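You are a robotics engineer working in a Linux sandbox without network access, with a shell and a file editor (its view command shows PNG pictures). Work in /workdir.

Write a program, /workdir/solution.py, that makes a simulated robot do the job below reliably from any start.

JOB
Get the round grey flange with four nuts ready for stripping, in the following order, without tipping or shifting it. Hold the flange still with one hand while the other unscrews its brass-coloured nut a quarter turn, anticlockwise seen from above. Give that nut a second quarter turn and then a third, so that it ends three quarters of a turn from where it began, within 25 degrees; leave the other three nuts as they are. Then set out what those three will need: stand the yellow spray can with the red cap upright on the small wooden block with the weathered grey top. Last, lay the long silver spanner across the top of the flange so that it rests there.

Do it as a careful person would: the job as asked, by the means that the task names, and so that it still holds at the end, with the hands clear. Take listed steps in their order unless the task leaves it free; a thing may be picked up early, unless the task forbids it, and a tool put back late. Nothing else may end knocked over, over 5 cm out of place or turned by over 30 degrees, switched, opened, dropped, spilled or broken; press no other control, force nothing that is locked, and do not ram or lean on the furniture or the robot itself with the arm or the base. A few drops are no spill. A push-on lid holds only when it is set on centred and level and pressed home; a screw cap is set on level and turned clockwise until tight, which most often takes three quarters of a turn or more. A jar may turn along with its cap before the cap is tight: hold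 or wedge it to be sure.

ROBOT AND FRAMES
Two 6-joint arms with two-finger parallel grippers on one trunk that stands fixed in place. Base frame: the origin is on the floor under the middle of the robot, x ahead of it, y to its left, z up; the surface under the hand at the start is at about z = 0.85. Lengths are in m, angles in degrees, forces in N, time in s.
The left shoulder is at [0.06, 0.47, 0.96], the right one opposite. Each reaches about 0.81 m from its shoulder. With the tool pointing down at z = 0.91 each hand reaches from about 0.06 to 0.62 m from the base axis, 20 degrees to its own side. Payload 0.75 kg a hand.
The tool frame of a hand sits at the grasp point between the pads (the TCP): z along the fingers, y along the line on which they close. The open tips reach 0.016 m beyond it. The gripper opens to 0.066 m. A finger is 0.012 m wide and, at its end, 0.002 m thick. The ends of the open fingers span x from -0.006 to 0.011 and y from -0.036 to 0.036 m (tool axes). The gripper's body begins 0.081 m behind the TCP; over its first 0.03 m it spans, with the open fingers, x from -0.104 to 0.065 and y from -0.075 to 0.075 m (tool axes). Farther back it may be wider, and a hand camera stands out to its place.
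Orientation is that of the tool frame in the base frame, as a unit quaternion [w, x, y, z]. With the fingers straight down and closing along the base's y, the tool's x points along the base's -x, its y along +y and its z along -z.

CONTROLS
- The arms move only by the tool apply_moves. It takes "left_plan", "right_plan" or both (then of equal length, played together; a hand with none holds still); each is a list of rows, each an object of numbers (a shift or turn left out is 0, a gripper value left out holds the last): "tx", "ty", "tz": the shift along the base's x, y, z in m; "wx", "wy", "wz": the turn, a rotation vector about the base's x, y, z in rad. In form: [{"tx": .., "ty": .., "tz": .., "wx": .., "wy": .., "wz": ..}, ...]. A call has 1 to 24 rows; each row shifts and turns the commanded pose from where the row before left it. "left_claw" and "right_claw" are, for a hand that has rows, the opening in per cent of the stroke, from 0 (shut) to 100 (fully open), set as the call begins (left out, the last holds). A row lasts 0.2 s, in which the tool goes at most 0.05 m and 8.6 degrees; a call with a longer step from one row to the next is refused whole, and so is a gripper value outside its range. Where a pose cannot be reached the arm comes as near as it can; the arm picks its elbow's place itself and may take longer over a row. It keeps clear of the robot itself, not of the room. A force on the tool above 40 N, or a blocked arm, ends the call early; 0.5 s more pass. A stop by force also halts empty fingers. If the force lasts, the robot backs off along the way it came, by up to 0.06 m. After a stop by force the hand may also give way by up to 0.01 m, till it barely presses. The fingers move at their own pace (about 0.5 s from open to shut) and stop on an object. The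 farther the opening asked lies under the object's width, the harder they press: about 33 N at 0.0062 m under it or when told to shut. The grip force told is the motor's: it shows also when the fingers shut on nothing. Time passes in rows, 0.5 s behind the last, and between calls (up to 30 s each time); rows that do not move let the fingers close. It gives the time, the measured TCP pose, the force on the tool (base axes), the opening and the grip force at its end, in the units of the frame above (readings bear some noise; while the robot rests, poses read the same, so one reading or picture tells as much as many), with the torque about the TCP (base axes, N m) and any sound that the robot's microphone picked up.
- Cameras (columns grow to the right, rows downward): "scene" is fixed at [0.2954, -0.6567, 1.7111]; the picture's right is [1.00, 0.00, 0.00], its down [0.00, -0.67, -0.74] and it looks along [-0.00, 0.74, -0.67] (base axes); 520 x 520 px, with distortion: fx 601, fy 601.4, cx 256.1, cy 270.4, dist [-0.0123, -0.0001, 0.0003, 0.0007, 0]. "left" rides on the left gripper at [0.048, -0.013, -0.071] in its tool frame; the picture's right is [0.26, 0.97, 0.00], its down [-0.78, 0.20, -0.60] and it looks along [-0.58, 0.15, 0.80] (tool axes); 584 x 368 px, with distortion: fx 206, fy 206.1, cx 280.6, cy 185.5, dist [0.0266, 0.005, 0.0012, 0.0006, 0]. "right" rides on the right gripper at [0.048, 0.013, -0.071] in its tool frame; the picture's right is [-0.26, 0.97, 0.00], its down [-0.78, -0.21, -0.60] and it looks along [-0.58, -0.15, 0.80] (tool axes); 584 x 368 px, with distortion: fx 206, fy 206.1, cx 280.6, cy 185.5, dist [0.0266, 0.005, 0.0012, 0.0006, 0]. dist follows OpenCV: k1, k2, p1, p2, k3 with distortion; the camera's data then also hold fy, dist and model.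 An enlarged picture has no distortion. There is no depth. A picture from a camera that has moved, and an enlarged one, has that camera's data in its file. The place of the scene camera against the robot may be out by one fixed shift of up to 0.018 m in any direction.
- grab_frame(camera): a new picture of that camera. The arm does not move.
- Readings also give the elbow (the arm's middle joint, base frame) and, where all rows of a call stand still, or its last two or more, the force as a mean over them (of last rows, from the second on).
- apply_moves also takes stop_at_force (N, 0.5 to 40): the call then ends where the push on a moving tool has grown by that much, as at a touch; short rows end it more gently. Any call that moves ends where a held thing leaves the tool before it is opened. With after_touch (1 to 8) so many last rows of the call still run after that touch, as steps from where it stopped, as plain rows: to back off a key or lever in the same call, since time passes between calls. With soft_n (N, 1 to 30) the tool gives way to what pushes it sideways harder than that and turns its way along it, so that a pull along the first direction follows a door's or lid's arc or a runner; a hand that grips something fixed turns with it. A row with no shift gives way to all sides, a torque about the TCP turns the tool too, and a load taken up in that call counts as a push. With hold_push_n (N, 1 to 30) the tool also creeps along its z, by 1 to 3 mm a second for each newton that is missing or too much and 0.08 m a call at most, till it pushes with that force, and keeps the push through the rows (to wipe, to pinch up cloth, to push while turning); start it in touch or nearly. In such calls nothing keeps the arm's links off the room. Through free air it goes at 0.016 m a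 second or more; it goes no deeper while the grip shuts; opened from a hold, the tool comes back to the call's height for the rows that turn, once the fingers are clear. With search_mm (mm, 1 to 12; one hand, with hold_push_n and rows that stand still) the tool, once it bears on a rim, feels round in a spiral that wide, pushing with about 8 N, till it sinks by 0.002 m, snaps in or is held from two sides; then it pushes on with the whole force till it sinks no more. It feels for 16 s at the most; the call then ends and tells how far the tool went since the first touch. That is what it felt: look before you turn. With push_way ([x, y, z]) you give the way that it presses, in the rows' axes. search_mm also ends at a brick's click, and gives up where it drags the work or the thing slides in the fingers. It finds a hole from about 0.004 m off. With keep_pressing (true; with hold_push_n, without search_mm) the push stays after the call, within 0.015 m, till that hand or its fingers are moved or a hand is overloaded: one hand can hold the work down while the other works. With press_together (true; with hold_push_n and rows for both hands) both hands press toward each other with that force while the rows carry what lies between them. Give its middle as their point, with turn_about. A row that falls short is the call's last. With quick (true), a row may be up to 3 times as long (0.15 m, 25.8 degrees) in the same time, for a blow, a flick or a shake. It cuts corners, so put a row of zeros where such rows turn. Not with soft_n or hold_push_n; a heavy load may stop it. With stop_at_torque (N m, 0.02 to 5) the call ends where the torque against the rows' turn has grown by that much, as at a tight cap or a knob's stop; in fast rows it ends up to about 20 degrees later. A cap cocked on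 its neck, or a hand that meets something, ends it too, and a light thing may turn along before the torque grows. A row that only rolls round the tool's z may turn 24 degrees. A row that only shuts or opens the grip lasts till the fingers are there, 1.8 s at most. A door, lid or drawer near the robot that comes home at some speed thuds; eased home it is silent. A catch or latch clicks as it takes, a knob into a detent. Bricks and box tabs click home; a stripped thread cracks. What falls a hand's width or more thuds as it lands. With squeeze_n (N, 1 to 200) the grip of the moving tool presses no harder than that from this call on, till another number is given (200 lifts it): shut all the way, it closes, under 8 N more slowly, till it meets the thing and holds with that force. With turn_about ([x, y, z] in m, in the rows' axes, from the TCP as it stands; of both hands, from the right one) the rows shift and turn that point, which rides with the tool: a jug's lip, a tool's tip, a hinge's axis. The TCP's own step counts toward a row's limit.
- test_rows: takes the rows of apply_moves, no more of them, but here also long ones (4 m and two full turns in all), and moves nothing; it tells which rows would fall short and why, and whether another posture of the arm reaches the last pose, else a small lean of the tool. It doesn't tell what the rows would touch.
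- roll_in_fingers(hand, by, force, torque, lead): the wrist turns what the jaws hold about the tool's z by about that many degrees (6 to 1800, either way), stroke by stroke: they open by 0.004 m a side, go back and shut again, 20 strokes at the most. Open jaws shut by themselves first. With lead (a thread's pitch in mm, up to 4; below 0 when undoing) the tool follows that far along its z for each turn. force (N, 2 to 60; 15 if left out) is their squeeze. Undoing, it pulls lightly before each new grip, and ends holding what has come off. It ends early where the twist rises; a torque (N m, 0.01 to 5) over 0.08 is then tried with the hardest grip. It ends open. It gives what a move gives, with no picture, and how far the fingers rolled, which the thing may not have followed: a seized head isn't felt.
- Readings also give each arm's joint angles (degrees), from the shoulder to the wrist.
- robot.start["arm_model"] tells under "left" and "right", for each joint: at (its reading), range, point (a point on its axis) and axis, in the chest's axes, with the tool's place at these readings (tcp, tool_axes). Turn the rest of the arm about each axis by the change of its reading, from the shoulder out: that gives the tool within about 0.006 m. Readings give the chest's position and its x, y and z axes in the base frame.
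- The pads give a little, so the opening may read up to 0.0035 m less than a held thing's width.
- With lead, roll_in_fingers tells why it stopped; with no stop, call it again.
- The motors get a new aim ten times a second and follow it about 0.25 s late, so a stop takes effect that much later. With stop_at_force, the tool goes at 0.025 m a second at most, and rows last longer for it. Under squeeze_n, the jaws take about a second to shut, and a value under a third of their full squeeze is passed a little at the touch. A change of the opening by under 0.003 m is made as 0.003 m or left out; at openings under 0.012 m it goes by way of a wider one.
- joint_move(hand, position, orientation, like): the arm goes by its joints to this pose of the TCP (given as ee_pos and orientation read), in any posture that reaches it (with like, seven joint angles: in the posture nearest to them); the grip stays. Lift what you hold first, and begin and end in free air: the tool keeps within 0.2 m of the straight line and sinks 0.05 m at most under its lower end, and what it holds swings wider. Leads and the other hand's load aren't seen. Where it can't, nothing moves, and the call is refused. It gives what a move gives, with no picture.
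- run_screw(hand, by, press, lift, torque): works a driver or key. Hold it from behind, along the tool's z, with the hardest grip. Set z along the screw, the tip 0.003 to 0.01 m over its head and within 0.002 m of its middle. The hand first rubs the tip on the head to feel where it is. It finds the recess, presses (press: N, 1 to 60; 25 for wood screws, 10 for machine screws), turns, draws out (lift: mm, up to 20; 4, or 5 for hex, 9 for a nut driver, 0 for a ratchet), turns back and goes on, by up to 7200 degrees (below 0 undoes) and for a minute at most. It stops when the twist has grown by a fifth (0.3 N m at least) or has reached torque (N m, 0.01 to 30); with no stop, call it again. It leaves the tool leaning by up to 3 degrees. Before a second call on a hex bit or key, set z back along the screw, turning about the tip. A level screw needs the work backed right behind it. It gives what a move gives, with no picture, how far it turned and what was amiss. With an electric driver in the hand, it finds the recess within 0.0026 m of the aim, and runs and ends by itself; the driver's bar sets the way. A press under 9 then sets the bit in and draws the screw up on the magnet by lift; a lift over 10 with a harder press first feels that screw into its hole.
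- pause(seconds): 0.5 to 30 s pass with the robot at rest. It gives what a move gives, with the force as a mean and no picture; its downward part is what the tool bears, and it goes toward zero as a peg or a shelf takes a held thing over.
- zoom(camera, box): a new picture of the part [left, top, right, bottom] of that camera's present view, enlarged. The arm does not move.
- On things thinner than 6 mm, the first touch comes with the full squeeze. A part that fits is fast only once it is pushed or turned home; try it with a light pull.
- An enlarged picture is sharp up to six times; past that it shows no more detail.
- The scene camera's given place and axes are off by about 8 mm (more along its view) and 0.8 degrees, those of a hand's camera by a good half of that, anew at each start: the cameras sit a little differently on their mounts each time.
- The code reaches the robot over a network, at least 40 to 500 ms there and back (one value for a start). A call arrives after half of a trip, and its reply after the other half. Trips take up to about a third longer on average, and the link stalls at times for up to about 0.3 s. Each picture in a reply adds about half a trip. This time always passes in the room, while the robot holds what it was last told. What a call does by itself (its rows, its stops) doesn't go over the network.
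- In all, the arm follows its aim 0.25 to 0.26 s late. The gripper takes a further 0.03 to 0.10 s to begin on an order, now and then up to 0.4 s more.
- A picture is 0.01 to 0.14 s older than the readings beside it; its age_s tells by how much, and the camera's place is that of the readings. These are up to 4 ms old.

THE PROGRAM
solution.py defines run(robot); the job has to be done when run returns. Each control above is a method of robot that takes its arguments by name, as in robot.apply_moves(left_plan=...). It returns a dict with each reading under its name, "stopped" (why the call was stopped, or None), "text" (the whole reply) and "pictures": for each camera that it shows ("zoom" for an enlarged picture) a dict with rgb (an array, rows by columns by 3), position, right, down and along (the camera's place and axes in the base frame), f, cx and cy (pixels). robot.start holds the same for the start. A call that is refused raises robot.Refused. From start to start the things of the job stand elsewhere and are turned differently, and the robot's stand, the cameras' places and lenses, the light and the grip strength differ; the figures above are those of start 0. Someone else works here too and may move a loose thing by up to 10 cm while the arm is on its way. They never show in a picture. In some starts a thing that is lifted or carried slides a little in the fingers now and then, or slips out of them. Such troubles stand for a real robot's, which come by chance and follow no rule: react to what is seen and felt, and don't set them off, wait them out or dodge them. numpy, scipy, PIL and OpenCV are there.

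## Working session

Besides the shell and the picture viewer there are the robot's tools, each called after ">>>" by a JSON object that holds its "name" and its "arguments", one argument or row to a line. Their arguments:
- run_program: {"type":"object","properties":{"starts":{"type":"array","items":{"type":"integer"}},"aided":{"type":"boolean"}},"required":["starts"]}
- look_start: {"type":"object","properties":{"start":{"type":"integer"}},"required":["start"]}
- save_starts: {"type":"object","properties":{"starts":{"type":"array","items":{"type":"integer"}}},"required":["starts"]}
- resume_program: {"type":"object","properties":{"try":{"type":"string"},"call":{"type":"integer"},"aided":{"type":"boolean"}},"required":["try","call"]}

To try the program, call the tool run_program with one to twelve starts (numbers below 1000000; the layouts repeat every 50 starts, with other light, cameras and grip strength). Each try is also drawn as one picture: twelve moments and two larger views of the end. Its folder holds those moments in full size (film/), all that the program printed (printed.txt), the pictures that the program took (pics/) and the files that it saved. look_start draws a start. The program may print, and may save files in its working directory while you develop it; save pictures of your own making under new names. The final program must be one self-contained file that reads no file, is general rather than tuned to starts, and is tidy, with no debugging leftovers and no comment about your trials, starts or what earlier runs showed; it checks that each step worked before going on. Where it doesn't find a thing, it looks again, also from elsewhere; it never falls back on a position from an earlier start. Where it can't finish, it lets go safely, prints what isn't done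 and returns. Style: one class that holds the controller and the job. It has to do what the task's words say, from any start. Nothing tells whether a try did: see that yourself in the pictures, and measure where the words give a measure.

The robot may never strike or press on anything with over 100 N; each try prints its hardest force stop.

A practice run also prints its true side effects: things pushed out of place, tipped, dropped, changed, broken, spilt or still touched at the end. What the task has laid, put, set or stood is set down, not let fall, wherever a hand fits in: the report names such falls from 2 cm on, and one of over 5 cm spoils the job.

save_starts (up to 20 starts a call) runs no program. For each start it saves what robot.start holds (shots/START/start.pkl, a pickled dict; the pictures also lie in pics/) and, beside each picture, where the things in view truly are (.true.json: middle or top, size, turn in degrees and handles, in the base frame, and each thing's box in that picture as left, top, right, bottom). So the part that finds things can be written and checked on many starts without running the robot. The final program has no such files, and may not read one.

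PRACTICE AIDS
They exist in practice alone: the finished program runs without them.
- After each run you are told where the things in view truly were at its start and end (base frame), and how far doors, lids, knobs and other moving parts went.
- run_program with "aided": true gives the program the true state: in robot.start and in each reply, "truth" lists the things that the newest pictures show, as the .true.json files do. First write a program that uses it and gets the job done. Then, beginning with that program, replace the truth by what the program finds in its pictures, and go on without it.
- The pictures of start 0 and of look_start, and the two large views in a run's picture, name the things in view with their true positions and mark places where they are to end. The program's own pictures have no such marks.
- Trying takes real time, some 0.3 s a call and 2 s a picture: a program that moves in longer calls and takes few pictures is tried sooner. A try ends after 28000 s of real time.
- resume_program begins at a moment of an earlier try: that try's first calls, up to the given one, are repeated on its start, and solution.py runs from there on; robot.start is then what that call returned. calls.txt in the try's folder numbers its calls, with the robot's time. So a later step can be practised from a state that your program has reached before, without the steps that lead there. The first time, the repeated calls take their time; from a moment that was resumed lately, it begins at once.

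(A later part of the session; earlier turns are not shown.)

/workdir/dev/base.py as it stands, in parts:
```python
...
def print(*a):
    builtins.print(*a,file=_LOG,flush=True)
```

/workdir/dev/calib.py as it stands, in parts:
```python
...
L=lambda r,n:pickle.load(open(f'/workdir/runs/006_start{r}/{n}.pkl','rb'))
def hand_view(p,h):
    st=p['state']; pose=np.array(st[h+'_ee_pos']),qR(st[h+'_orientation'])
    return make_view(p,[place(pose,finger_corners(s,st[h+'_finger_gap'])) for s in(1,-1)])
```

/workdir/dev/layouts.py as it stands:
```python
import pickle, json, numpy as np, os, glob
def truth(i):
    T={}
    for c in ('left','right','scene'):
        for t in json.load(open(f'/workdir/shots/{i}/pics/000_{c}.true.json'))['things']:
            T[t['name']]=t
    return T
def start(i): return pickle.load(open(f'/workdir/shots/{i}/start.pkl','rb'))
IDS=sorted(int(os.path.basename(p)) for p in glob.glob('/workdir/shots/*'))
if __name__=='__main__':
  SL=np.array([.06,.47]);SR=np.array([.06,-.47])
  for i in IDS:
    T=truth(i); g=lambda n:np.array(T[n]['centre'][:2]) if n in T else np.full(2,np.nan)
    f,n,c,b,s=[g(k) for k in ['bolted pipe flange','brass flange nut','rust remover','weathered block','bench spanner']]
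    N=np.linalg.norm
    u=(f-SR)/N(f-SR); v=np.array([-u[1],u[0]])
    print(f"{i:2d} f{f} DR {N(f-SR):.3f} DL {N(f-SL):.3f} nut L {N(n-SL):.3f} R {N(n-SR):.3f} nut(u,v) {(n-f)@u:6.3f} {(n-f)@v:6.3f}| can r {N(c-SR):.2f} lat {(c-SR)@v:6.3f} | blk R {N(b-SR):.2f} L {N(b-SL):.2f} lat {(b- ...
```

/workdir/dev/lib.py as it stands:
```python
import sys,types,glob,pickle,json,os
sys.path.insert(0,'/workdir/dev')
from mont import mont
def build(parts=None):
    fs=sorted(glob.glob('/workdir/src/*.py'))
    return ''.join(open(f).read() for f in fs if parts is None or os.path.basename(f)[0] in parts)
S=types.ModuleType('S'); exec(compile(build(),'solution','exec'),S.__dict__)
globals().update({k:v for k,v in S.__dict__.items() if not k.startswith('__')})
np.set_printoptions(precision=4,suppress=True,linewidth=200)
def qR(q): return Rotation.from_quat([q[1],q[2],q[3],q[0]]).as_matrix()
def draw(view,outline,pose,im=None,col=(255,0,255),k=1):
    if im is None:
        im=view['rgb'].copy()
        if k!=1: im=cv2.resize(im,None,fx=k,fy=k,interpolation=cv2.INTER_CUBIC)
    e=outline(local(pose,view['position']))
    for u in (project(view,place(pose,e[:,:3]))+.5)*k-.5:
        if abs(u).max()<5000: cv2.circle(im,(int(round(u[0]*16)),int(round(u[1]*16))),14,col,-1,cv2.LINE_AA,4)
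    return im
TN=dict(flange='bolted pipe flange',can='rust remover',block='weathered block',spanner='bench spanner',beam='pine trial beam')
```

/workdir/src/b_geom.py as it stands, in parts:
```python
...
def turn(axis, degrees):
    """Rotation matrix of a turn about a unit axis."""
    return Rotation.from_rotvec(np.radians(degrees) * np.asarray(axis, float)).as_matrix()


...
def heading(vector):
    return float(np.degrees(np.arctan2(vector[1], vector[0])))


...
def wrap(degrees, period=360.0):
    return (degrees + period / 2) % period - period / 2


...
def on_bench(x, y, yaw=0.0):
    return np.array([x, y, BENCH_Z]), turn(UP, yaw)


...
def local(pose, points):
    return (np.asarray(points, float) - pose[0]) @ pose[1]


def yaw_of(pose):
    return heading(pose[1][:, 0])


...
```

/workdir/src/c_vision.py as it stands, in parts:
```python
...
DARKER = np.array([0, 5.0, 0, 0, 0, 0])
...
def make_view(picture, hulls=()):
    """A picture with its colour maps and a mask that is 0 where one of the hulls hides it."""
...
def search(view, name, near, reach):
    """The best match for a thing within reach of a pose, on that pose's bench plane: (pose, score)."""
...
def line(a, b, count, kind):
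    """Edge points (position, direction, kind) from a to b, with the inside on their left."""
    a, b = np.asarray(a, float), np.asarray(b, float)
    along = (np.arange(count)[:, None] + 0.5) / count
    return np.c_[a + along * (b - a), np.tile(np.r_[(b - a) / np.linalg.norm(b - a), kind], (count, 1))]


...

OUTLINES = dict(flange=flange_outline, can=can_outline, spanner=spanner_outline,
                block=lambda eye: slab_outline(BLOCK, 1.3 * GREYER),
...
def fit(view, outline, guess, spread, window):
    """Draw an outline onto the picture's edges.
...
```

View /workdir/dev/m.png

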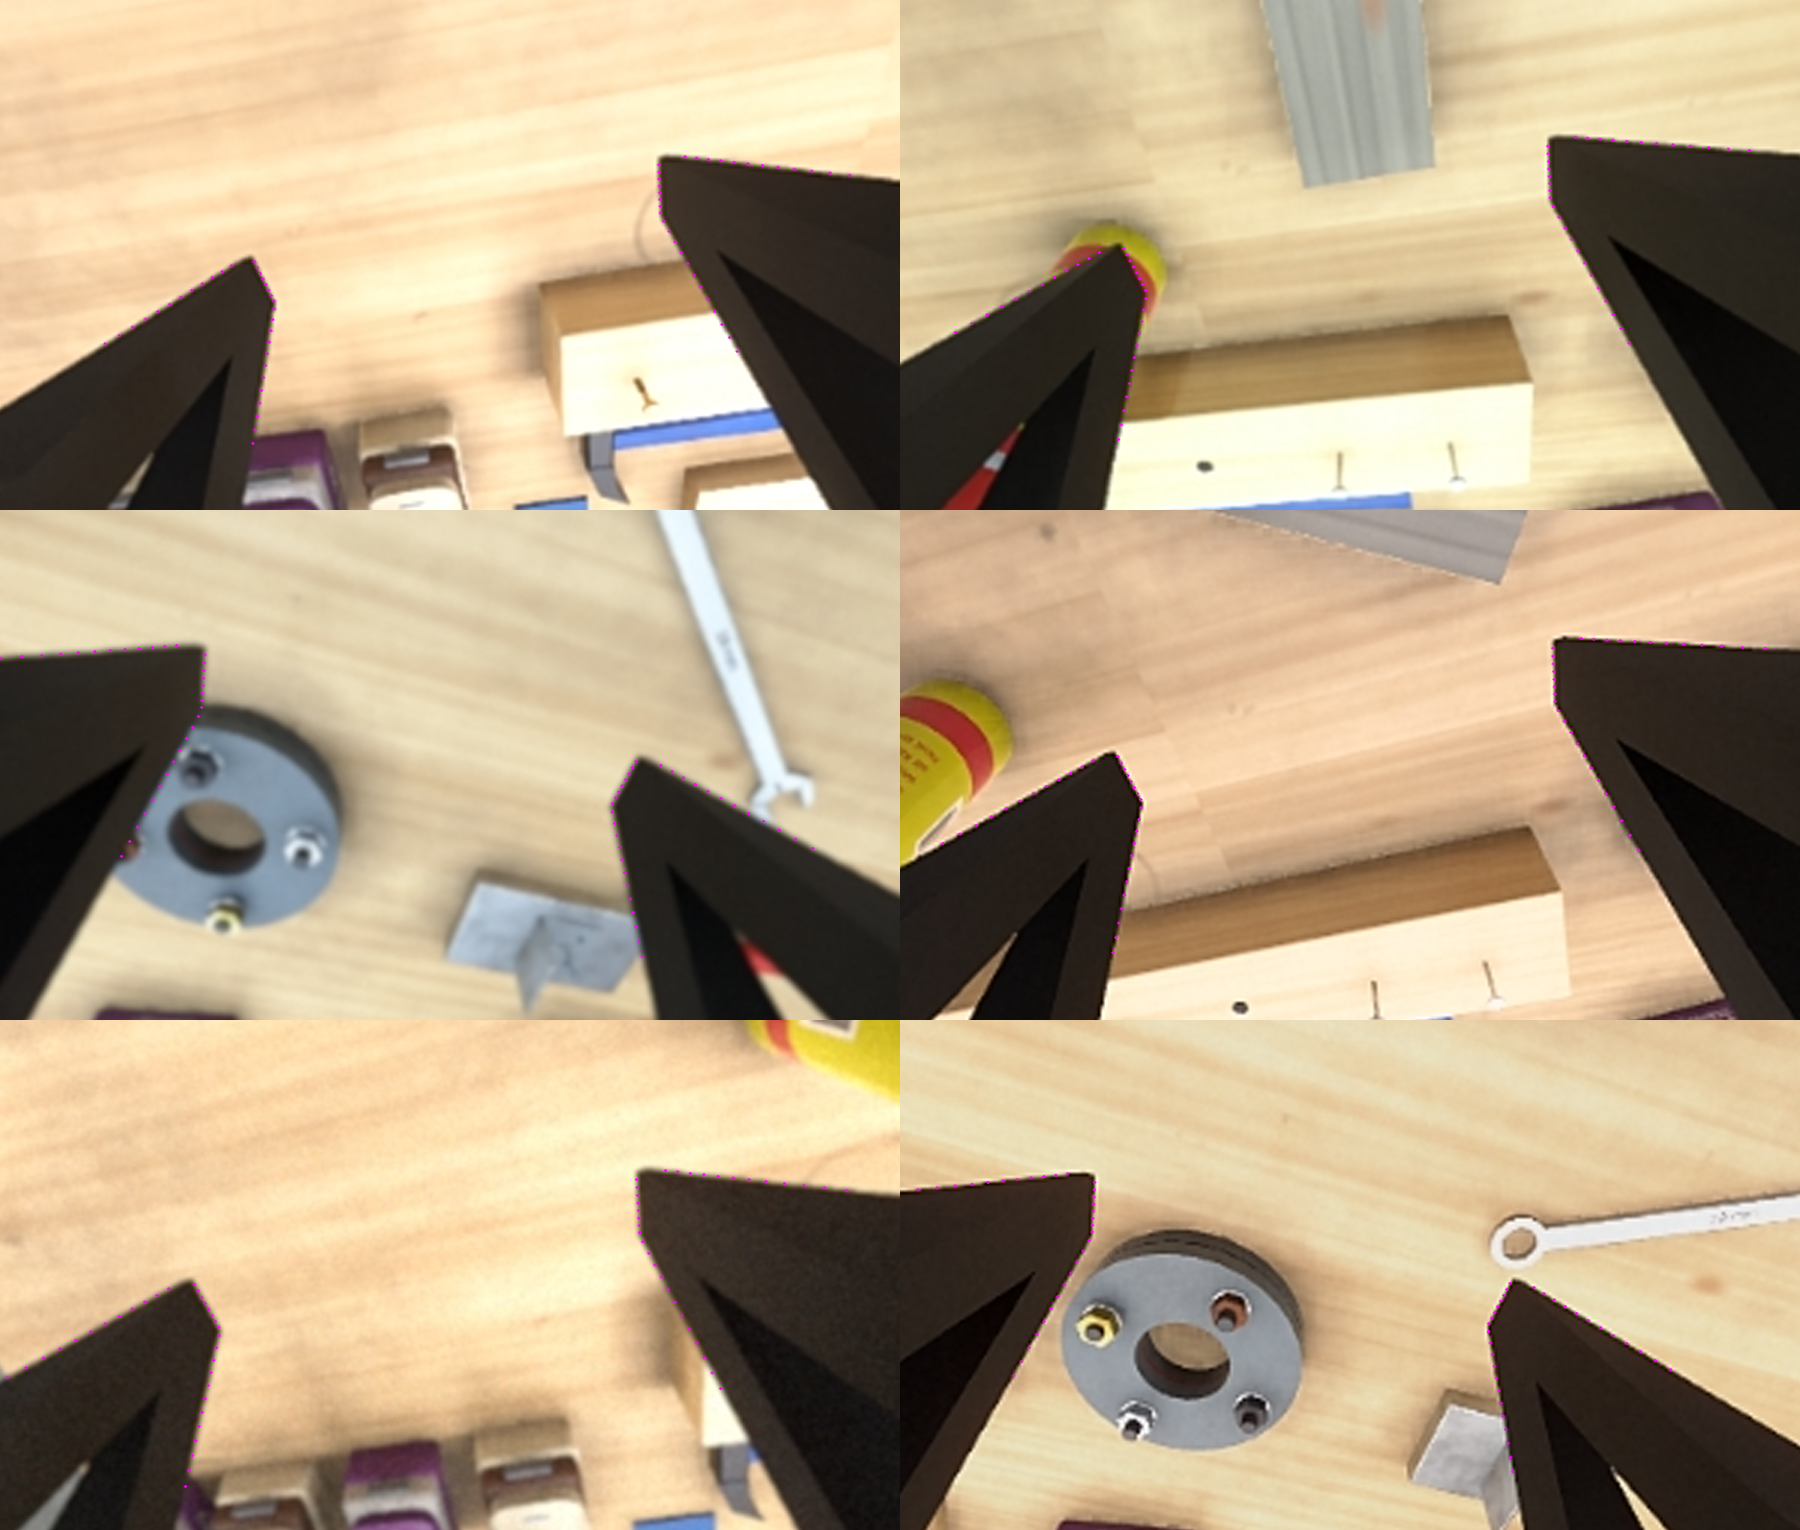

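```bash
cd /workdir && python3 - <<'E'
import sys; sys.path.insert(0,'dev')
from layouts import *
np.set_printoptions(precision=3,suppress=True,linewidth=200)
for i in IDS:
    s=start(i); T=truth(i); b=T.get('pine trial beam')
    m=s['arm_model']['left']
    if i==0: print(m); print([k for k in s])
    print(i,s['chest position'],b and (b['centre'],b['yaw']),np.array(s['left_ee_pos']),np.array(s['right_ee_pos']), T['bench spanner']['centre'],T['bench spanner']['yaw'],T['weathered block']['centre'][:2],T['rust remover']['centre'][:2])
E
```

```text
{'at': [49.75, 6.01, 0.0, 70.36, 0.08, 104.25, 49.68], 'range': [[-175.0, 175.0], [-104.0, 70.0], [0.0, 0.0], [2.0, 178.0], [-175.0, 175.0], [-105.0, 126.0], [-175.0, 175.0]], 'point': [[0.06, 0.47, -0.048], [0.06, 0.47, 0.0], [0.06, 0.47, 0.0], [0.1185, 0.4008, 0.2921], [0.2441, 0.2525, 0.3393], [0.3069, 0.1783, 0.3628], [0.3061, 0.1791, 0.2581]], 'axis': [[0.0, 0.0, -1.0], [0.7632, 0.6461, 0.0], [0.0, 0.0, 0.0], [0.7632, 0.6461, 0.0], [-0.6279, 0.7417, -0.2357], [0.7634, 0.6459, -0.0014], [0.0081, -0.0073, 0.9999]], 'slides': [False, False, False, False, False, False, False], 'tcp': [0.3054, 0.1798, 0.1631], 'tool_axes': [[-1.0, 0.0007, 0.0073], [0.0007, 1.0, 0.0073], [-0.0073, 0.0073, -0.9999]]}
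['stopped', 'text', 't', 'left_ee_pos', 'left_orientation', 'left_force', 'left_moment', 'left_finger_gap', 'left_gripper_force', 'left_joint angles', 'left_elbow', 'right_ee_pos', 'right_orientation', 'right_force', 'right_moment', 'right_finger_gap', 'right_gripper_force', 'right_joint angles', 'right_elbow', 'chest position', 'chest axes', 'pictures', 'arm_model']
0 [-0.0002, 0.0001, 0.9601] None [0.305 0.18  1.123] [ 0.301 -0.47   1.158] [0.397, 0.29, 0.853] -76.0 [0.377, -0.007] [0.29, -0.157]
1 [0.0001, 0.0, 0.96] ([0.54, -0.19, 0.885], 90.0) [0.328 0.26  1.123] [ 0.284 -0.058  1.122] [0.36, 0.46, 0.853] 115.0 [0.294, -0.062] [0.421, -0.227]
2 [0.0, 0.0, 0.96] ([0.54, -0.19, 0.885], 90.0) [0.284 0.211 1.123] [ 0.285 -0.054  1.122] [0.304, 0.401, 0.853] 50.0 [0.262, -0.039] [0.335, -0.303]
3 [0.0001, 0.0002, 0.9599] None [0.326 0.263 1.124] [ 0.301 -0.47   1.158] [0.318, 0.445, 0.853] 162.0 [0.395, -0.028] [0.332, -0.282]
4 [0.0, 0.0001, 0.96] ([0.54, -0.19, 0.885], 90.0) [0.305 0.18  1.123] [ 0.283 -0.065  1.121] [0.324, 0.424, 0.853] 115.0 [0.266, -0.09] [0.43, -0.318]
5 [-0.0002, 0.0, 0.9598] ([0.54, -0.14, 0.885], 90.0) [0.284 0.212 1.147] [ 0.286 -0.048  1.121] [0.326, 0.509, 0.853] 125.0 [0.279, -0.046] [0.338, -0.275]
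6 [-0.0, 0.0002, 0.9599] None [0.302 0.186 1.123] [ 0.301 -0.47   1.158] [0.238, 0.301, 0.853] -80.0 [0.372, 0.061] [0.376, -0.209]
7 [0.0, -0.0001, 0.96] ([0.54, -0.19, 0.885], 90.0) [0.301 0.187 1.123] [ 0.278 -0.082  1.122] [0.318, 0.364, 0.853] -7.0 [0.396, -0.09] [0.42, -0.241]
8 [0.0, -0.0001, 0.9602] None [0.282 0.215 1.124] [ 0.3   -0.47   1.158] [0.348, 0.452, 0.853] -106.0 [0.353, -0.047] [0.341, -0.235]
9 [0.0001, -0.0002, 0.96] ([0.54, -0.19, 0.885], 90.0) [0.273 0.101 1.123] [ 0.273 -0.098  1.122] [0.355, 0.275, 0.853] 139.0 [0.338, -0.121] [0.34, -0.248]
10 [-0.0, 0.0001, 0.9599] ([0.54, -0.19, 0.885], 90.0) [0.31  0.17  1.123] [ 0.286 -0.047  1.122] [0.269, 0.367, 0.853] -104.0 [0.381, -0.012] [0.434, -0.266]
11 [0.0001, -0.0001, 0.9599] None [0.299 0.293 1.148] [ 0.301 -0.47   1.159] [0.363, 0.356, 0.853] 100.0 [0.333, 0.026] [0.388, -0.214]
12 [-0.0, 0.0001, 0.96] None [0.324 0.265 1.123] [ 0.301 -0.471  1.158] [0.348, 0.423, 0.853] -37.0 [0.306, 0.041] [0.311, -0.179]
13 [0.0001, 0.0001, 0.96] None [0.3   0.189 1.123] [ 0.301 -0.47   1.158] [0.256, 0.319, 0.853] 110.0 [0.297, -0.027] [0.377, -0.356]
14 [-0.0001, 0.0, 0.9598] ([0.54, -0.19, 0.885], 90.0) [0.299 0.192 1.143] [ 0.284 -0.063  1.121] [0.261, 0.233, 0.853] -101.0 [0.28, -0.02] [0.287, -0.217]
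15 [-0.0001, -0.0, 0.9601] ([0.59, -0.34, 0.885], 90.0) [0.28  0.074 1.122] [ 0.307 -0.176  1.146] [0.392, 0.238, 0.853] 99.0 [0.324, -0.126] [0.391, -0.366]
16 [-0.0, 0.0, 0.96] None [0.315 0.164 1.122] [ 0.28  -0.076  1.122] [0.315, 0.237, 0.853] -98.0 [0.332, -0.227] [0.463, -0.224]
17 [-0.0, -0.0, 0.96] ([0.59, -0.24, 0.885], 90.0) [0.26  0.129 1.123] [ 0.269 -0.109  1.122] [0.282, 0.191, 0.853] 101.0 [0.359, -0.037] [0.364, -0.317]
18 [-0.0001, 0.0001, 0.9601] None [0.312 0.28  1.162] [ 0.3   -0.47   1.158] [0.355, 0.493, 0.853] 99.0 [0.383, 0.004] [0.371, -0.238]
19 [-0.0001, -0.0, 0.9599] ([0.54, -0.19, 0.885], 90.0) [0.312 0.169 1.123] [ 0.287 -0.043  1.122] [0.315, 0.252, 0.853] -79.0 [0.304, -0.18] [0.442, -0.244]
20 [-0.0001, -0.0001, 0.96] None [0.305 0.182 1.123] [ 0.279 -0.081  1.123] [0.384, 0.341, 0.853] 90.0 [0.418, -0.066] [0.392, -0.266]
21 [-0.0, -0.0, 0.96] ([0.59, -0.19, 0.885], 90.0) [0.297 0.194 1.123] [ 0.282 -0.068  1.122] [0.346, 0.422, 0.853] 148.0 [0.32, -0.162] [0.423, -0.304]
22 [0.0, -0.0001, 0.96] ([0.54, -0.19, 0.885], 90.0) [0.265 0.119 1.123] [ 0.284 -0.06   1.121] [0.258, 0.245, 0.853] -98.0 [0.403, -0.153] [0.298, -0.23]
23 [0.0, 0.0, 0.9598] None [0.282 0.309 1.157] [ 0.3   -0.471  1.158] [0.426, 0.444, 0.853] 88.0 [0.367, 0.056] [0.295, -0.249]
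24 [-0.0001, 0.0001, 0.9601] ([0.54, -0.19, 0.885], 90.0) [0.307 0.179 1.149] [ 0.281 -0.071  1.122] [0.241, 0.299, 0.853] 91.0 [0.271, -0.069] [0.37, -0.336]
25 [0.0, -0.0001, 0.9599] ([0.54, -0.19, 0.885], 90.0) [0.292 0.201 1.123] [ 0.271 -0.104  1.123] [0.315, 0.176, 0.853] -84.0 [0.258, -0.067] [0.439, -0.124]
26 [0.0001, 0.0003, 0.96] ([0.59, -0.14, 0.885], 90.0) [0.327 0.262 1.123] [ 0.287 -0.045  1.122] [0.332, 0.33, 0.853] 139.0 [0.383, 0.062] [0.351, -0.235]
27 [-0.0001, 0.0001, 0.9602] None [0.292 0.202 1.123] [ 0.3   -0.47   1.158] [0.347, 0.417, 0.853] -105.0 [0.265, -0.029] [0.365, -0.137]
28 [0.0001, -0.0001, 0.9598] ([0.59, -0.24, 0.885], 90.0) [0.296 0.195 1.123] [ 0.286 -0.051  1.121] [0.359, 0.41, 0.853] -34.0 [0.35, -0.012] [0.387, -0.365]
29 [-0.0, -0.0, 0.96] ([0.54, -0.19, 0.885], 90.0) [0.312 0.168 1.123] [ 0.268 -0.11   1.122] [0.321, 0.298, 0.853] -99.0 [0.299, -0.132] [0.364, -0.336]
30 [-0.0001, 0.0001, 0.96] ([0.59, -0.24, 0.885], 90.0) [0.315 0.164 1.122] [ 0.277 -0.087  1.121] [0.371, 0.393, 0.853] -62.0 [0.301, -0.048] [0.418, -0.313]
31 [-0.0001, 0.0001, 0.9601] None [0.281 0.215 1.123] [ 0.301 -0.47   1.158] [0.32, 0.427, 0.853] -72.0 [0.343, -0.058] [0.316, -0.227]
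32 [0.0001, 0.0001, 0.96] ([0.54, -0.19, 0.885], 90.0) [0.312 0.167 1.123] [ 0.281 -0.07   1.122] [0.37, 0.316, 0.853] -60.0 [0.295, 0.0] [0.335, -0.263]
33 [-0.0002, 0.0001, 0.96] ([0.59, -0.24, 0.885], 90.0) [0.258 0.133 1.123] [ 0.278 -0.082  1.122] [0.276, 0.3, 0.853] -90.0 [0.405, -0.096] [0.326, -0.263]
34 [0.0, 0.0, 0.9601] None [0.299 0.19  1.123] [ 0.3   -0.47   1.158] [0.329, 0.188, 0.853] -84.0 [0.343, -0.097] [0.361, -0.322]
```

```bash
cd /workdir && python3 - <<'E'
import re
s=open('src/c_vision.py').read()
s=s.replace('''OUTLINES = dict(flange''','''def fingers_outline(gap):
    """The ends of both fingers as the hand's own camera sees them, in the tool frame."""
    corners = np.array([(0.0136, 0.0132, -0.025), (0.0085, 0.0027, 0), (0.0085, -0.0003, 0),
                        (-0.0009, -0.0003, 0), (-0.0099, 0.0022, -0.025)]) + [0, gap / 2, TIP_Z]
    edges = [(corners[0], corners[1]), (corners[2], corners[3]), (corners[3], corners[4])]
    edges += [(b * [1, -1, 1], a * [1, -1, 1]) for a, b in edges]
    return np.vstack([line(a, b, 12, DARKER) for a, b in edges])


OUTLINES = dict(flange''')
open('src/c_vision.py','w').write(s)
E
cat > dev/t_skew.py <<'E'
from calib import *
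for r in (8,10,11,17):
    T=L(r,'truth'); sh={}
    for h in ('left','right'):
        p=L(r,h[0]+'_tips'); st=p['state']; pose=np.array(st[h+'_ee_pos']),qR(st[h+'_orientation'])
        f,sup,vis=fit(make_view(p),lambda e:fingers_outline(st[h+'_finger_gap']),pose,[.005]*3+[.05]*3,.006)
        sh[h]=-local(pose,f[0]); print(r,h,'camera shift',sh[h]*1000,round(sup,2),round(vis,2))
    for n,name in (('l_f0','flange'),('l_f1','flange'),('l_f2','flange'),('l_b0','block'),('r_b0','block'),('r_f0','flange'),('r_f1','flange')):
        try: p=L(r,n)
        except Exception: continue
        h='left' if n[0]=='l' else 'right'; st=p['state']; tcp=np.array(st[h+'_ee_pos']); R=qR(st[h+'_orientation'])
        p['position']=np.array(p['position'])+R@sh[h]
        v=hand_view(p,h); t=T[TN[name]]; g=on_bench(*t['centre'][:2],t['yaw'])
        g0,_=search(v,name,g,.05)
        f,sup,vis=fit(v,OUTLINES[name],g0,[.02,.02,.02,4,4,8],.008)
        nz=f[1][:,2]; w=np.cross(nz,UP); E=Rotation.from_rotvec(w).as_matrix()
        lev=tcp+E@(f[0]-tcp)
        az=heading(tcp-[.06,.47 if h=='left' else -.47,0]); A=turn(UP,az)
        print(' ',n,'app',((f[0]-g[0])@A*1000).round(1),'lev',((lev-g[0])@A*1000).round(1),'E arm',np.degrees(w@A).round(1)[:2],'E tool',np.degrees(w@R).round(1),'dist',np.linalg.norm(f[0]-tcp).round(2),round(sup,2),round(vis,2),'yaw',round(wrap(yaw_of(f)-t['yaw'],180),1) if name=='block' else '',st[h+'_joint angles'])
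E
cd dev && python3 t_skew.py
```

```text
8 left camera shift [1.628  1.2794 2.7792] 1.0 0.93
8 right camera shift [ 1.6673  1.9402 -8.755 ] 1.0 1.0
  l_f0 app [-2.  21.  -8.2] lev [ 2.4  1.  -7.5] E arm [-5.2 -1.2] E tool [ 5.2 -0.8 -1.3] dist 0.23 0.95 1.0 yaw  [32.6, 6.7, 0.0, 82.8, -0.5, 76.2, 4.4]
  l_f1 app [-3.3 16.2 -5.8] lev [-0.1  3.8 -4.1] E arm [-5.5 -1.4] E tool [ 5.5 -1.1 -0.7] dist 0.14 0.98 0.57 yaw  [28.5, 37.0, 0.0, 51.3, 0.3, 84.5, 2.4]
  l_f2 app [-3.1 13.3 -5.9] lev [-0.3  3.9 -4.2] E arm [-5.5 -1.6] E tool [ 5.6 -1.4 -0.7] dist 0.11 0.93 0.54 yaw  [28.4, 37.7, 0.0, 56.2, 0.2, 78.6, 2.5]
  l_b0 app [ -7.5  26.2 -11.2] lev [ 3.3 -0.4 -3.7] E arm [-5.9 -2.4] E tool [ 5.3 -2.4 -2.4] dist 0.33 0.98 1.0 yaw -3.4 [59.8, -9.7, 0.0, 96.4, 0.8, 68.6, -0.8]
  r_b0 app [-12.6  -3.3 -11.7] lev [ 1.3 -3.1 -7.7] E arm [ 0.  -2.4] E tool [-0.  -2.4  0. ] dist 0.34 0.98 0.75 yaw -2.5 [55.1, -3.1, 0.0, 76.3, 0.0, 81.9, -0.1]
10 left camera shift [ 3.5952 -4.0024 -1.1963] 1.0 0.97
10 right camera shift [-0.0617 -3.5035 -1.121 ] 0.98 0.9
  l_f0 app [ 4.8  0.9 -0.8] lev [ 0.7  0.5 -2.3] E arm [-0.1  1.1] E tool [ 0.2  1.1 -0.1] dist 0.23 0.98 1.0 yaw  [31.0, 18.7, 0.0, 65.6, 2.3, 81.4, -6.2]
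  l_f1 app [ 0.7 -2.6 -0.6] lev [-0.1 -2.8 -0.6] E arm [-0.1  0.3] E tool [ 0.1  0.3 -0. ] dist 0.13 0.94 0.77 yaw  [35.3, 37.4, 0.0, 52.4, 5.1, 73.0, -14.0]
  l_f2 app [ 0.6 -2.9 -0.6] lev [-0.2 -2.9 -0.5] E arm [-0.   0.5] E tool [ 0.1  0.5 -0.1] dist 0.11 0.94 0.71 yaw  [35.4, 38.3, 0.0, 56.7, 5.2, 67.0, -14.5]
  l_b0 app [3.2 3.8 6. ] lev [-0.4 -2.4  2.9] E arm [-1.5  0.8] E tool [ 1.3  0.8 -0.6] dist 0.32 0.96 1.0 yaw 2.6 [55.8, -12.9, 0.0, 99.6, 1.2, 68.9, -1.2]
  r_b0 app [-3.1  4.1 -0.1] lev [ 6.3 12.4  3.2] E arm [ 1.4 -1.6] E tool [-1.3 -1.7  0.6] dist 0.34 0.98 0.81 yaw -0.3 [54.4, 5.8, 0.0, 63.5, 1.0, 85.7, -0.6]
  r_f0 app [-2.3  0.2 -1.2] lev [-2.4 -5.  -1.3] E arm [-1.6  0. ] E tool [ 1.1  0.1 -1.1] dist 0.24 0.93 0.93 yaw  [51.8, 33.5, 0.0, 55.1, 2.0, 47.4, -1.7]
  r_f1 app [-3.7 -3.  -0.4] lev [-3.6 -6.6 -0.2] E arm [-1.7 -0.1] E tool [ 1.  -0.2 -1.3] dist 0.15 0.87 0.83 yaw  [51.8, 43.9, 0.0, 54.0, 2.8, 29.6, 7.7]
11 left camera shift [-3.9017  4.6028  1.3602] 1.0 0.93
11 right camera shift [ 8.409  -2.5968 -3.7316] 1.0 0.94
  l_f0 app [ 3.3 -3.5 -0.2] lev [ 1.1 -1.5 -1.1] E arm [0.5 0.6] E tool [-0.6  0.6  0.1] dist 0.22 0.99 0.98 yaw  [24.2, 8.8, 0.0, 80.4, -1.2, 76.8, 5.1]
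  l_f1 app [ 1.5 -2.7 -0.3] lev [ 0.9 -1.6 -0.8] E arm [0.5 0.3] E tool [-0.4  0.3  0. ] dist 0.13 0.97 0.67 yaw  [18.7, 34.0, 0.0, 56.7, 1.3, 84.8, -7.9]
  l_f2 app [ 1.1 -2.1 -0. ] lev [ 0.7 -1.4 -0.4] E arm [0.4 0.2] E tool [-0.4  0.3  0. ] dist 0.11 0.97 0.59 yaw  [18.7, 34.6, 0.0, 61.5, 1.3, 79.2, -8.1]
  l_b0 app [ 2.9 -4.9  2.3] lev [ 3.7 -6.8  3. ] E arm [-0.4 -0.2] E tool [ 0.4 -0.2 -0.2] dist 0.32 1.0 1.0 yaw 0.9 [57.9, -22.1, 0.0, 108.4, 0.9, 69.8, -0.7]
  r_b0 app [12.2 -6.9  4.9] lev [10.6 16.5  4.8] E arm [4.3 0.3] E tool [-3.9  0.3  1.8] dist 0.33 1.0 1.0 yaw 2.0 [61.1, 7.4, 0.0, 63.3, -0.2, 84.2, 0.3]
  r_f0 app [11.1  2.1  6.3] lev [ 5.5 11.7  0.7] E arm [3.1 1.8] E tool [-2.2  1.8  2.2] dist 0.26 0.89 1.0 yaw  [56.1, 40.3, 0.0, 45.1, 0.1, 50.0, 0.1]
  r_f1 app [5.1 2.8 7. ] lev [2.1 9.6 4.7] E arm [3.8 1.7] E tool [-1.7  1.4  3.5] dist 0.14 0.8 0.9 yaw  [56.2, 61.2, 0.0, 31.8, 0.1, 20.0, -8.0]
17 left camera shift [ 0.0418 -0.3313 -2.3512] 0.99 0.99
17 right camera shift [3.7279 2.9827 0.9201] 1.0 0.94
  l_f0 app [ 1.7  3.4 -2.5] lev [ 0.6 -0.8 -3. ] E arm [-1.1  0.3] E tool [ 1.1  0.2 -0.3] dist 0.23 0.98 1.0 yaw  [37.2, 31.5, 0.0, 45.2, 2.0, 89.1, -4.9]
  l_f1 app [ 2.2  4.3 -0.8] lev [ 2.3  0.1 -2.3] E arm [-1.9 -0. ] E tool [ 1.5 -0.6 -0.9] dist 0.14 0.95 0.57 yaw  [38.3, 40.6, 0.0, 49.2, 12.3, 62.6, -23.3]
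  l_f2 app [ 1.7  3.1 -0.5] lev [ 1.9 -0.4 -2.2] E arm [-2.1 -0.1] E tool [ 1.7 -0.7 -1. ] dist 0.11 0.92 0.59 yaw  [38.4, 42.2, 0.0, 52.8, 12.8, 57.7, -24.5]
  l_b0 app [ 1.   2.2 -3.2] lev [ 3.7 -8.8 -0.8] E arm [-2.5 -0.6] E tool [ 2.3 -0.7 -1. ] dist 0.32 0.72 1.0 yaw -1.7 [58.5, -9.5, 0.0, 96.7, 1.7, 69.3, -1.5]
  r_b0 app [ 4.8  0.9 -7. ] lev [ 7.1  8.4 -6.1] E arm [ 1.3 -0.4] E tool [-1.2 -0.4  0.5] dist 0.35 0.78 0.86 yaw 0.6 [54.8, -1.2, 0.0, 73.4, 1.1, 82.8, -0.3]
  r_f0 app [ 4.3 -0.8 -1.5] lev [ 2.7  1.8 -2.7] E arm [0.8 0.5] E tool [-0.6  0.5  0.6] dist 0.24 0.93 0.95 yaw  [47.7, 22.0, 0.0, 74.9, 2.3, 39.2, -2.3]
  r_f1 app [ 2.6 -0.  -0.9] lev [ 1.5  1.3 -1.7] E arm [0.6 0.5] E tool [-0.3  0.7  0.4] dist 0.15 0.94 0.92 yaw  [48.2, 38.2, 0.0, 58.8, 1.2, 43.6, 16.9]
```

```bash
cd /workdir && cat > dev/t_can.py <<'E'
from calib import *
import inspect
print(open('/workdir/dev/t_dims.py').read())
E
cat dev/t_dims.py dev/t_dims2.py dev/t_scene.py
```

```text
from calib import *
def can(d,it=None):
    def o(eye):
        start,end=facing(eye,.03); fr=start+15,end-15; R=d['R']
        def side(r0,r1,z0,z1,n,k):
            l,r=(bearing(a) for a in facing(eye,.027)); return np.vstack([line(r*r0+z0*UP,r*r1+z1*UP,n,k),line(l*r1+z1*UP,l*r0+z0*UP,n,k)])
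        return np.vstack([flanks(eye,R,.055,.16,14,YELLOWER),side(d['c0'],d['c1'],.192,.222,10,REDDER),arc(R,0,*fr,10,YELLOWER),arc(R,d['a'],*fr,10,REDDER),arc(R,d['b'],*fr,10,GREENER),
          arc(R,d['c'],*fr,10,REDDER),arc(R,d['d'],*fr,10,GREENER),arc(d['c0'],d['e'],*fr,10,REDDER),arc(d['t'],.235,end+35,start+325,14,REDDER)])
    return o
dims=dict(R=.031,c0=.0275,c1=.0265,a=.0244,b=.05,c=.1675,d=.18,e=.1865,t=.023)
items=[]
for r in (8,10,11,17):
    c=L(r,'truth')['rust remover']['centre']
    for n in ('s_can','r_c0','r_c1','r_c1_z'):
        v=make_view(L(r,n)) if n[0]=='s' else hand_view(L(r,n),'right')
        p,sc=search(v,'can',on_bench(c[0],c[1]),.06)
        p,sup,vis=fit(v,can(dims),p,[.03,.03,.02]+([.8,.8,.01] if n[0]=='s' else [4,4,.01]),.01); print(r,n,(p[0]-[c[0],c[1],.85])*1000,rotvec(p[1]).round(3)*57.3,round(sc,2),round(sup,2),round(vis,2))
        if sup>.5: items.append([v,p])
dims=calibrate(items,can,dims,np.array([.03,.03,.02,3,3,.01]))
mont([draw(v,can(dims),p) for v,p in items[:8]],'/workdir/dev/m.png',4,scale=.68)
from calib import *
RS=(8,10,11,17)
def fl(d,it=None):
    def o(eye):
        start,end=facing(eye,.075); count=int((end-start)/5)
        parts=[arc(.075,d['h'],end,start+360,72-count,GREYER),arc(d['bore'],d['h'],360,0,40,LIGHTER+GREYER)]
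        if count>8: parts+=[arc(.075,d['h'],start+10,end-10,count,LIGHTER),arc(.075,d['z0'],start+10,end-10,count//2,(GREYER+DARKER)/2),flanks(eye,.075,.003,.031,3,GREYER)]
        return np.vstack(parts)
    return o
items=[];ims=[]
for r in RS:
    T=L(r,'truth')
    for n,k in (('s_flange','flange'),('s_block','block'),('s_spanner','spanner'),('l_f0','flange'),('l_f1','flange'),('l_f2','flange'),('r_f0','flange'),('r_f1','flange'),('l_b0','block'),('l_b0_z','block'),('r_b0','block'),('l_s0','spanner'),('l_s1','spanner')):
        try: pic=L(r,n)
        except FileNotFoundError: continue
        c=T[TN[k]]['centre']; v=make_view(pic) if n[0]=='s' else hand_view(pic,dict(l='left',r='right')[n[0]])
        p,sc=search(v,k,on_bench(c[0],c[1]),.06)
        t=.8 if n[0]=='s' else 4
        p,sup,vis=max([fit(v,OUTLINES[k],(p[0],p[1]@turn(UP,a)),[.03,.03,.02,t,t,.01 if k=='flange' else 8],.008) for a in((0,180) if k=='spanner' else(0,))],key=lambda r:r[1])
        print(r,n,((p[0]-[c[0],c[1],.85])*1000).round(1),(p[1][:2,2]*57.3).round(1),round(wrap(yaw_of(p)-T[TN[k]]['yaw'],180),1) if k!='flange' else '',round(sc,2),round(sup,2),round(vis,2))
        if k=='flange' and sup>.5: items.append([v,p])
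        if n[0]!='s' and r in(10,11): ims.append(draw(v,OUTLINES[k],p))
calibrate(items,fl,dict(h=.034,bore=.03,z0=0),np.array([.03,.03,.02,3,3,.01]))
mont(ims,'/workdir/dev/m.png',4,scale=.68)
from lib import *
from layouts import truth,start,IDS
import time
ims=[]
for i in IDS:
    v=make_view(start(i)['pictures']['scene']); T=truth(i); s=f'{i:2d}'; im=v['rgb'].copy(); off=None; t0=time.time()
    if 'pine trial beam' not in T and 'outer nail' in T: T['pine trial beam']=dict(centre=np.array(T['outer nail']['centre'])-[0,.16,0],yaw=90)
    for n in TN:
        p,sc=search(v,n,on_bench(.45,0),.62)
        res=[fit(v,OUTLINES[n],(p[0],p[1]@turn(UP,a)),[.02,.02,1e-4,.01,.01,8],.008) for a in ((0,180) if n=='spanner' else (0,))]
        p,sup,vis=max(res,key=lambda r:r[1]); draw(v,OUTLINES[n],p,im)
        if TN[n] in T:
            e=(p[0][:2]-T[TN[n]]['centre'][:2])*1000
            if off is None: off=e
            else: e=e-off
            ye=wrap(yaw_of(p)-T[TN[n]]['yaw'],360 if n=='spanner' else 180) if n not in('flange','can') else 0
        else: e=(np.nan,np.nan);ye=0
        s+=f' |{n[:2]} {sc:.2f} {sup:.2f} {e[0]:4.0f}{e[1]:4.0f}'+(f' {ye:2.0f}' if n not in('flange','can') else '')
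    print(s,f'{time.time()-t0:.1f}s'); ims.append(im)
pickle.dump(ims,open('/tmp/ims.pkl','wb'))
```

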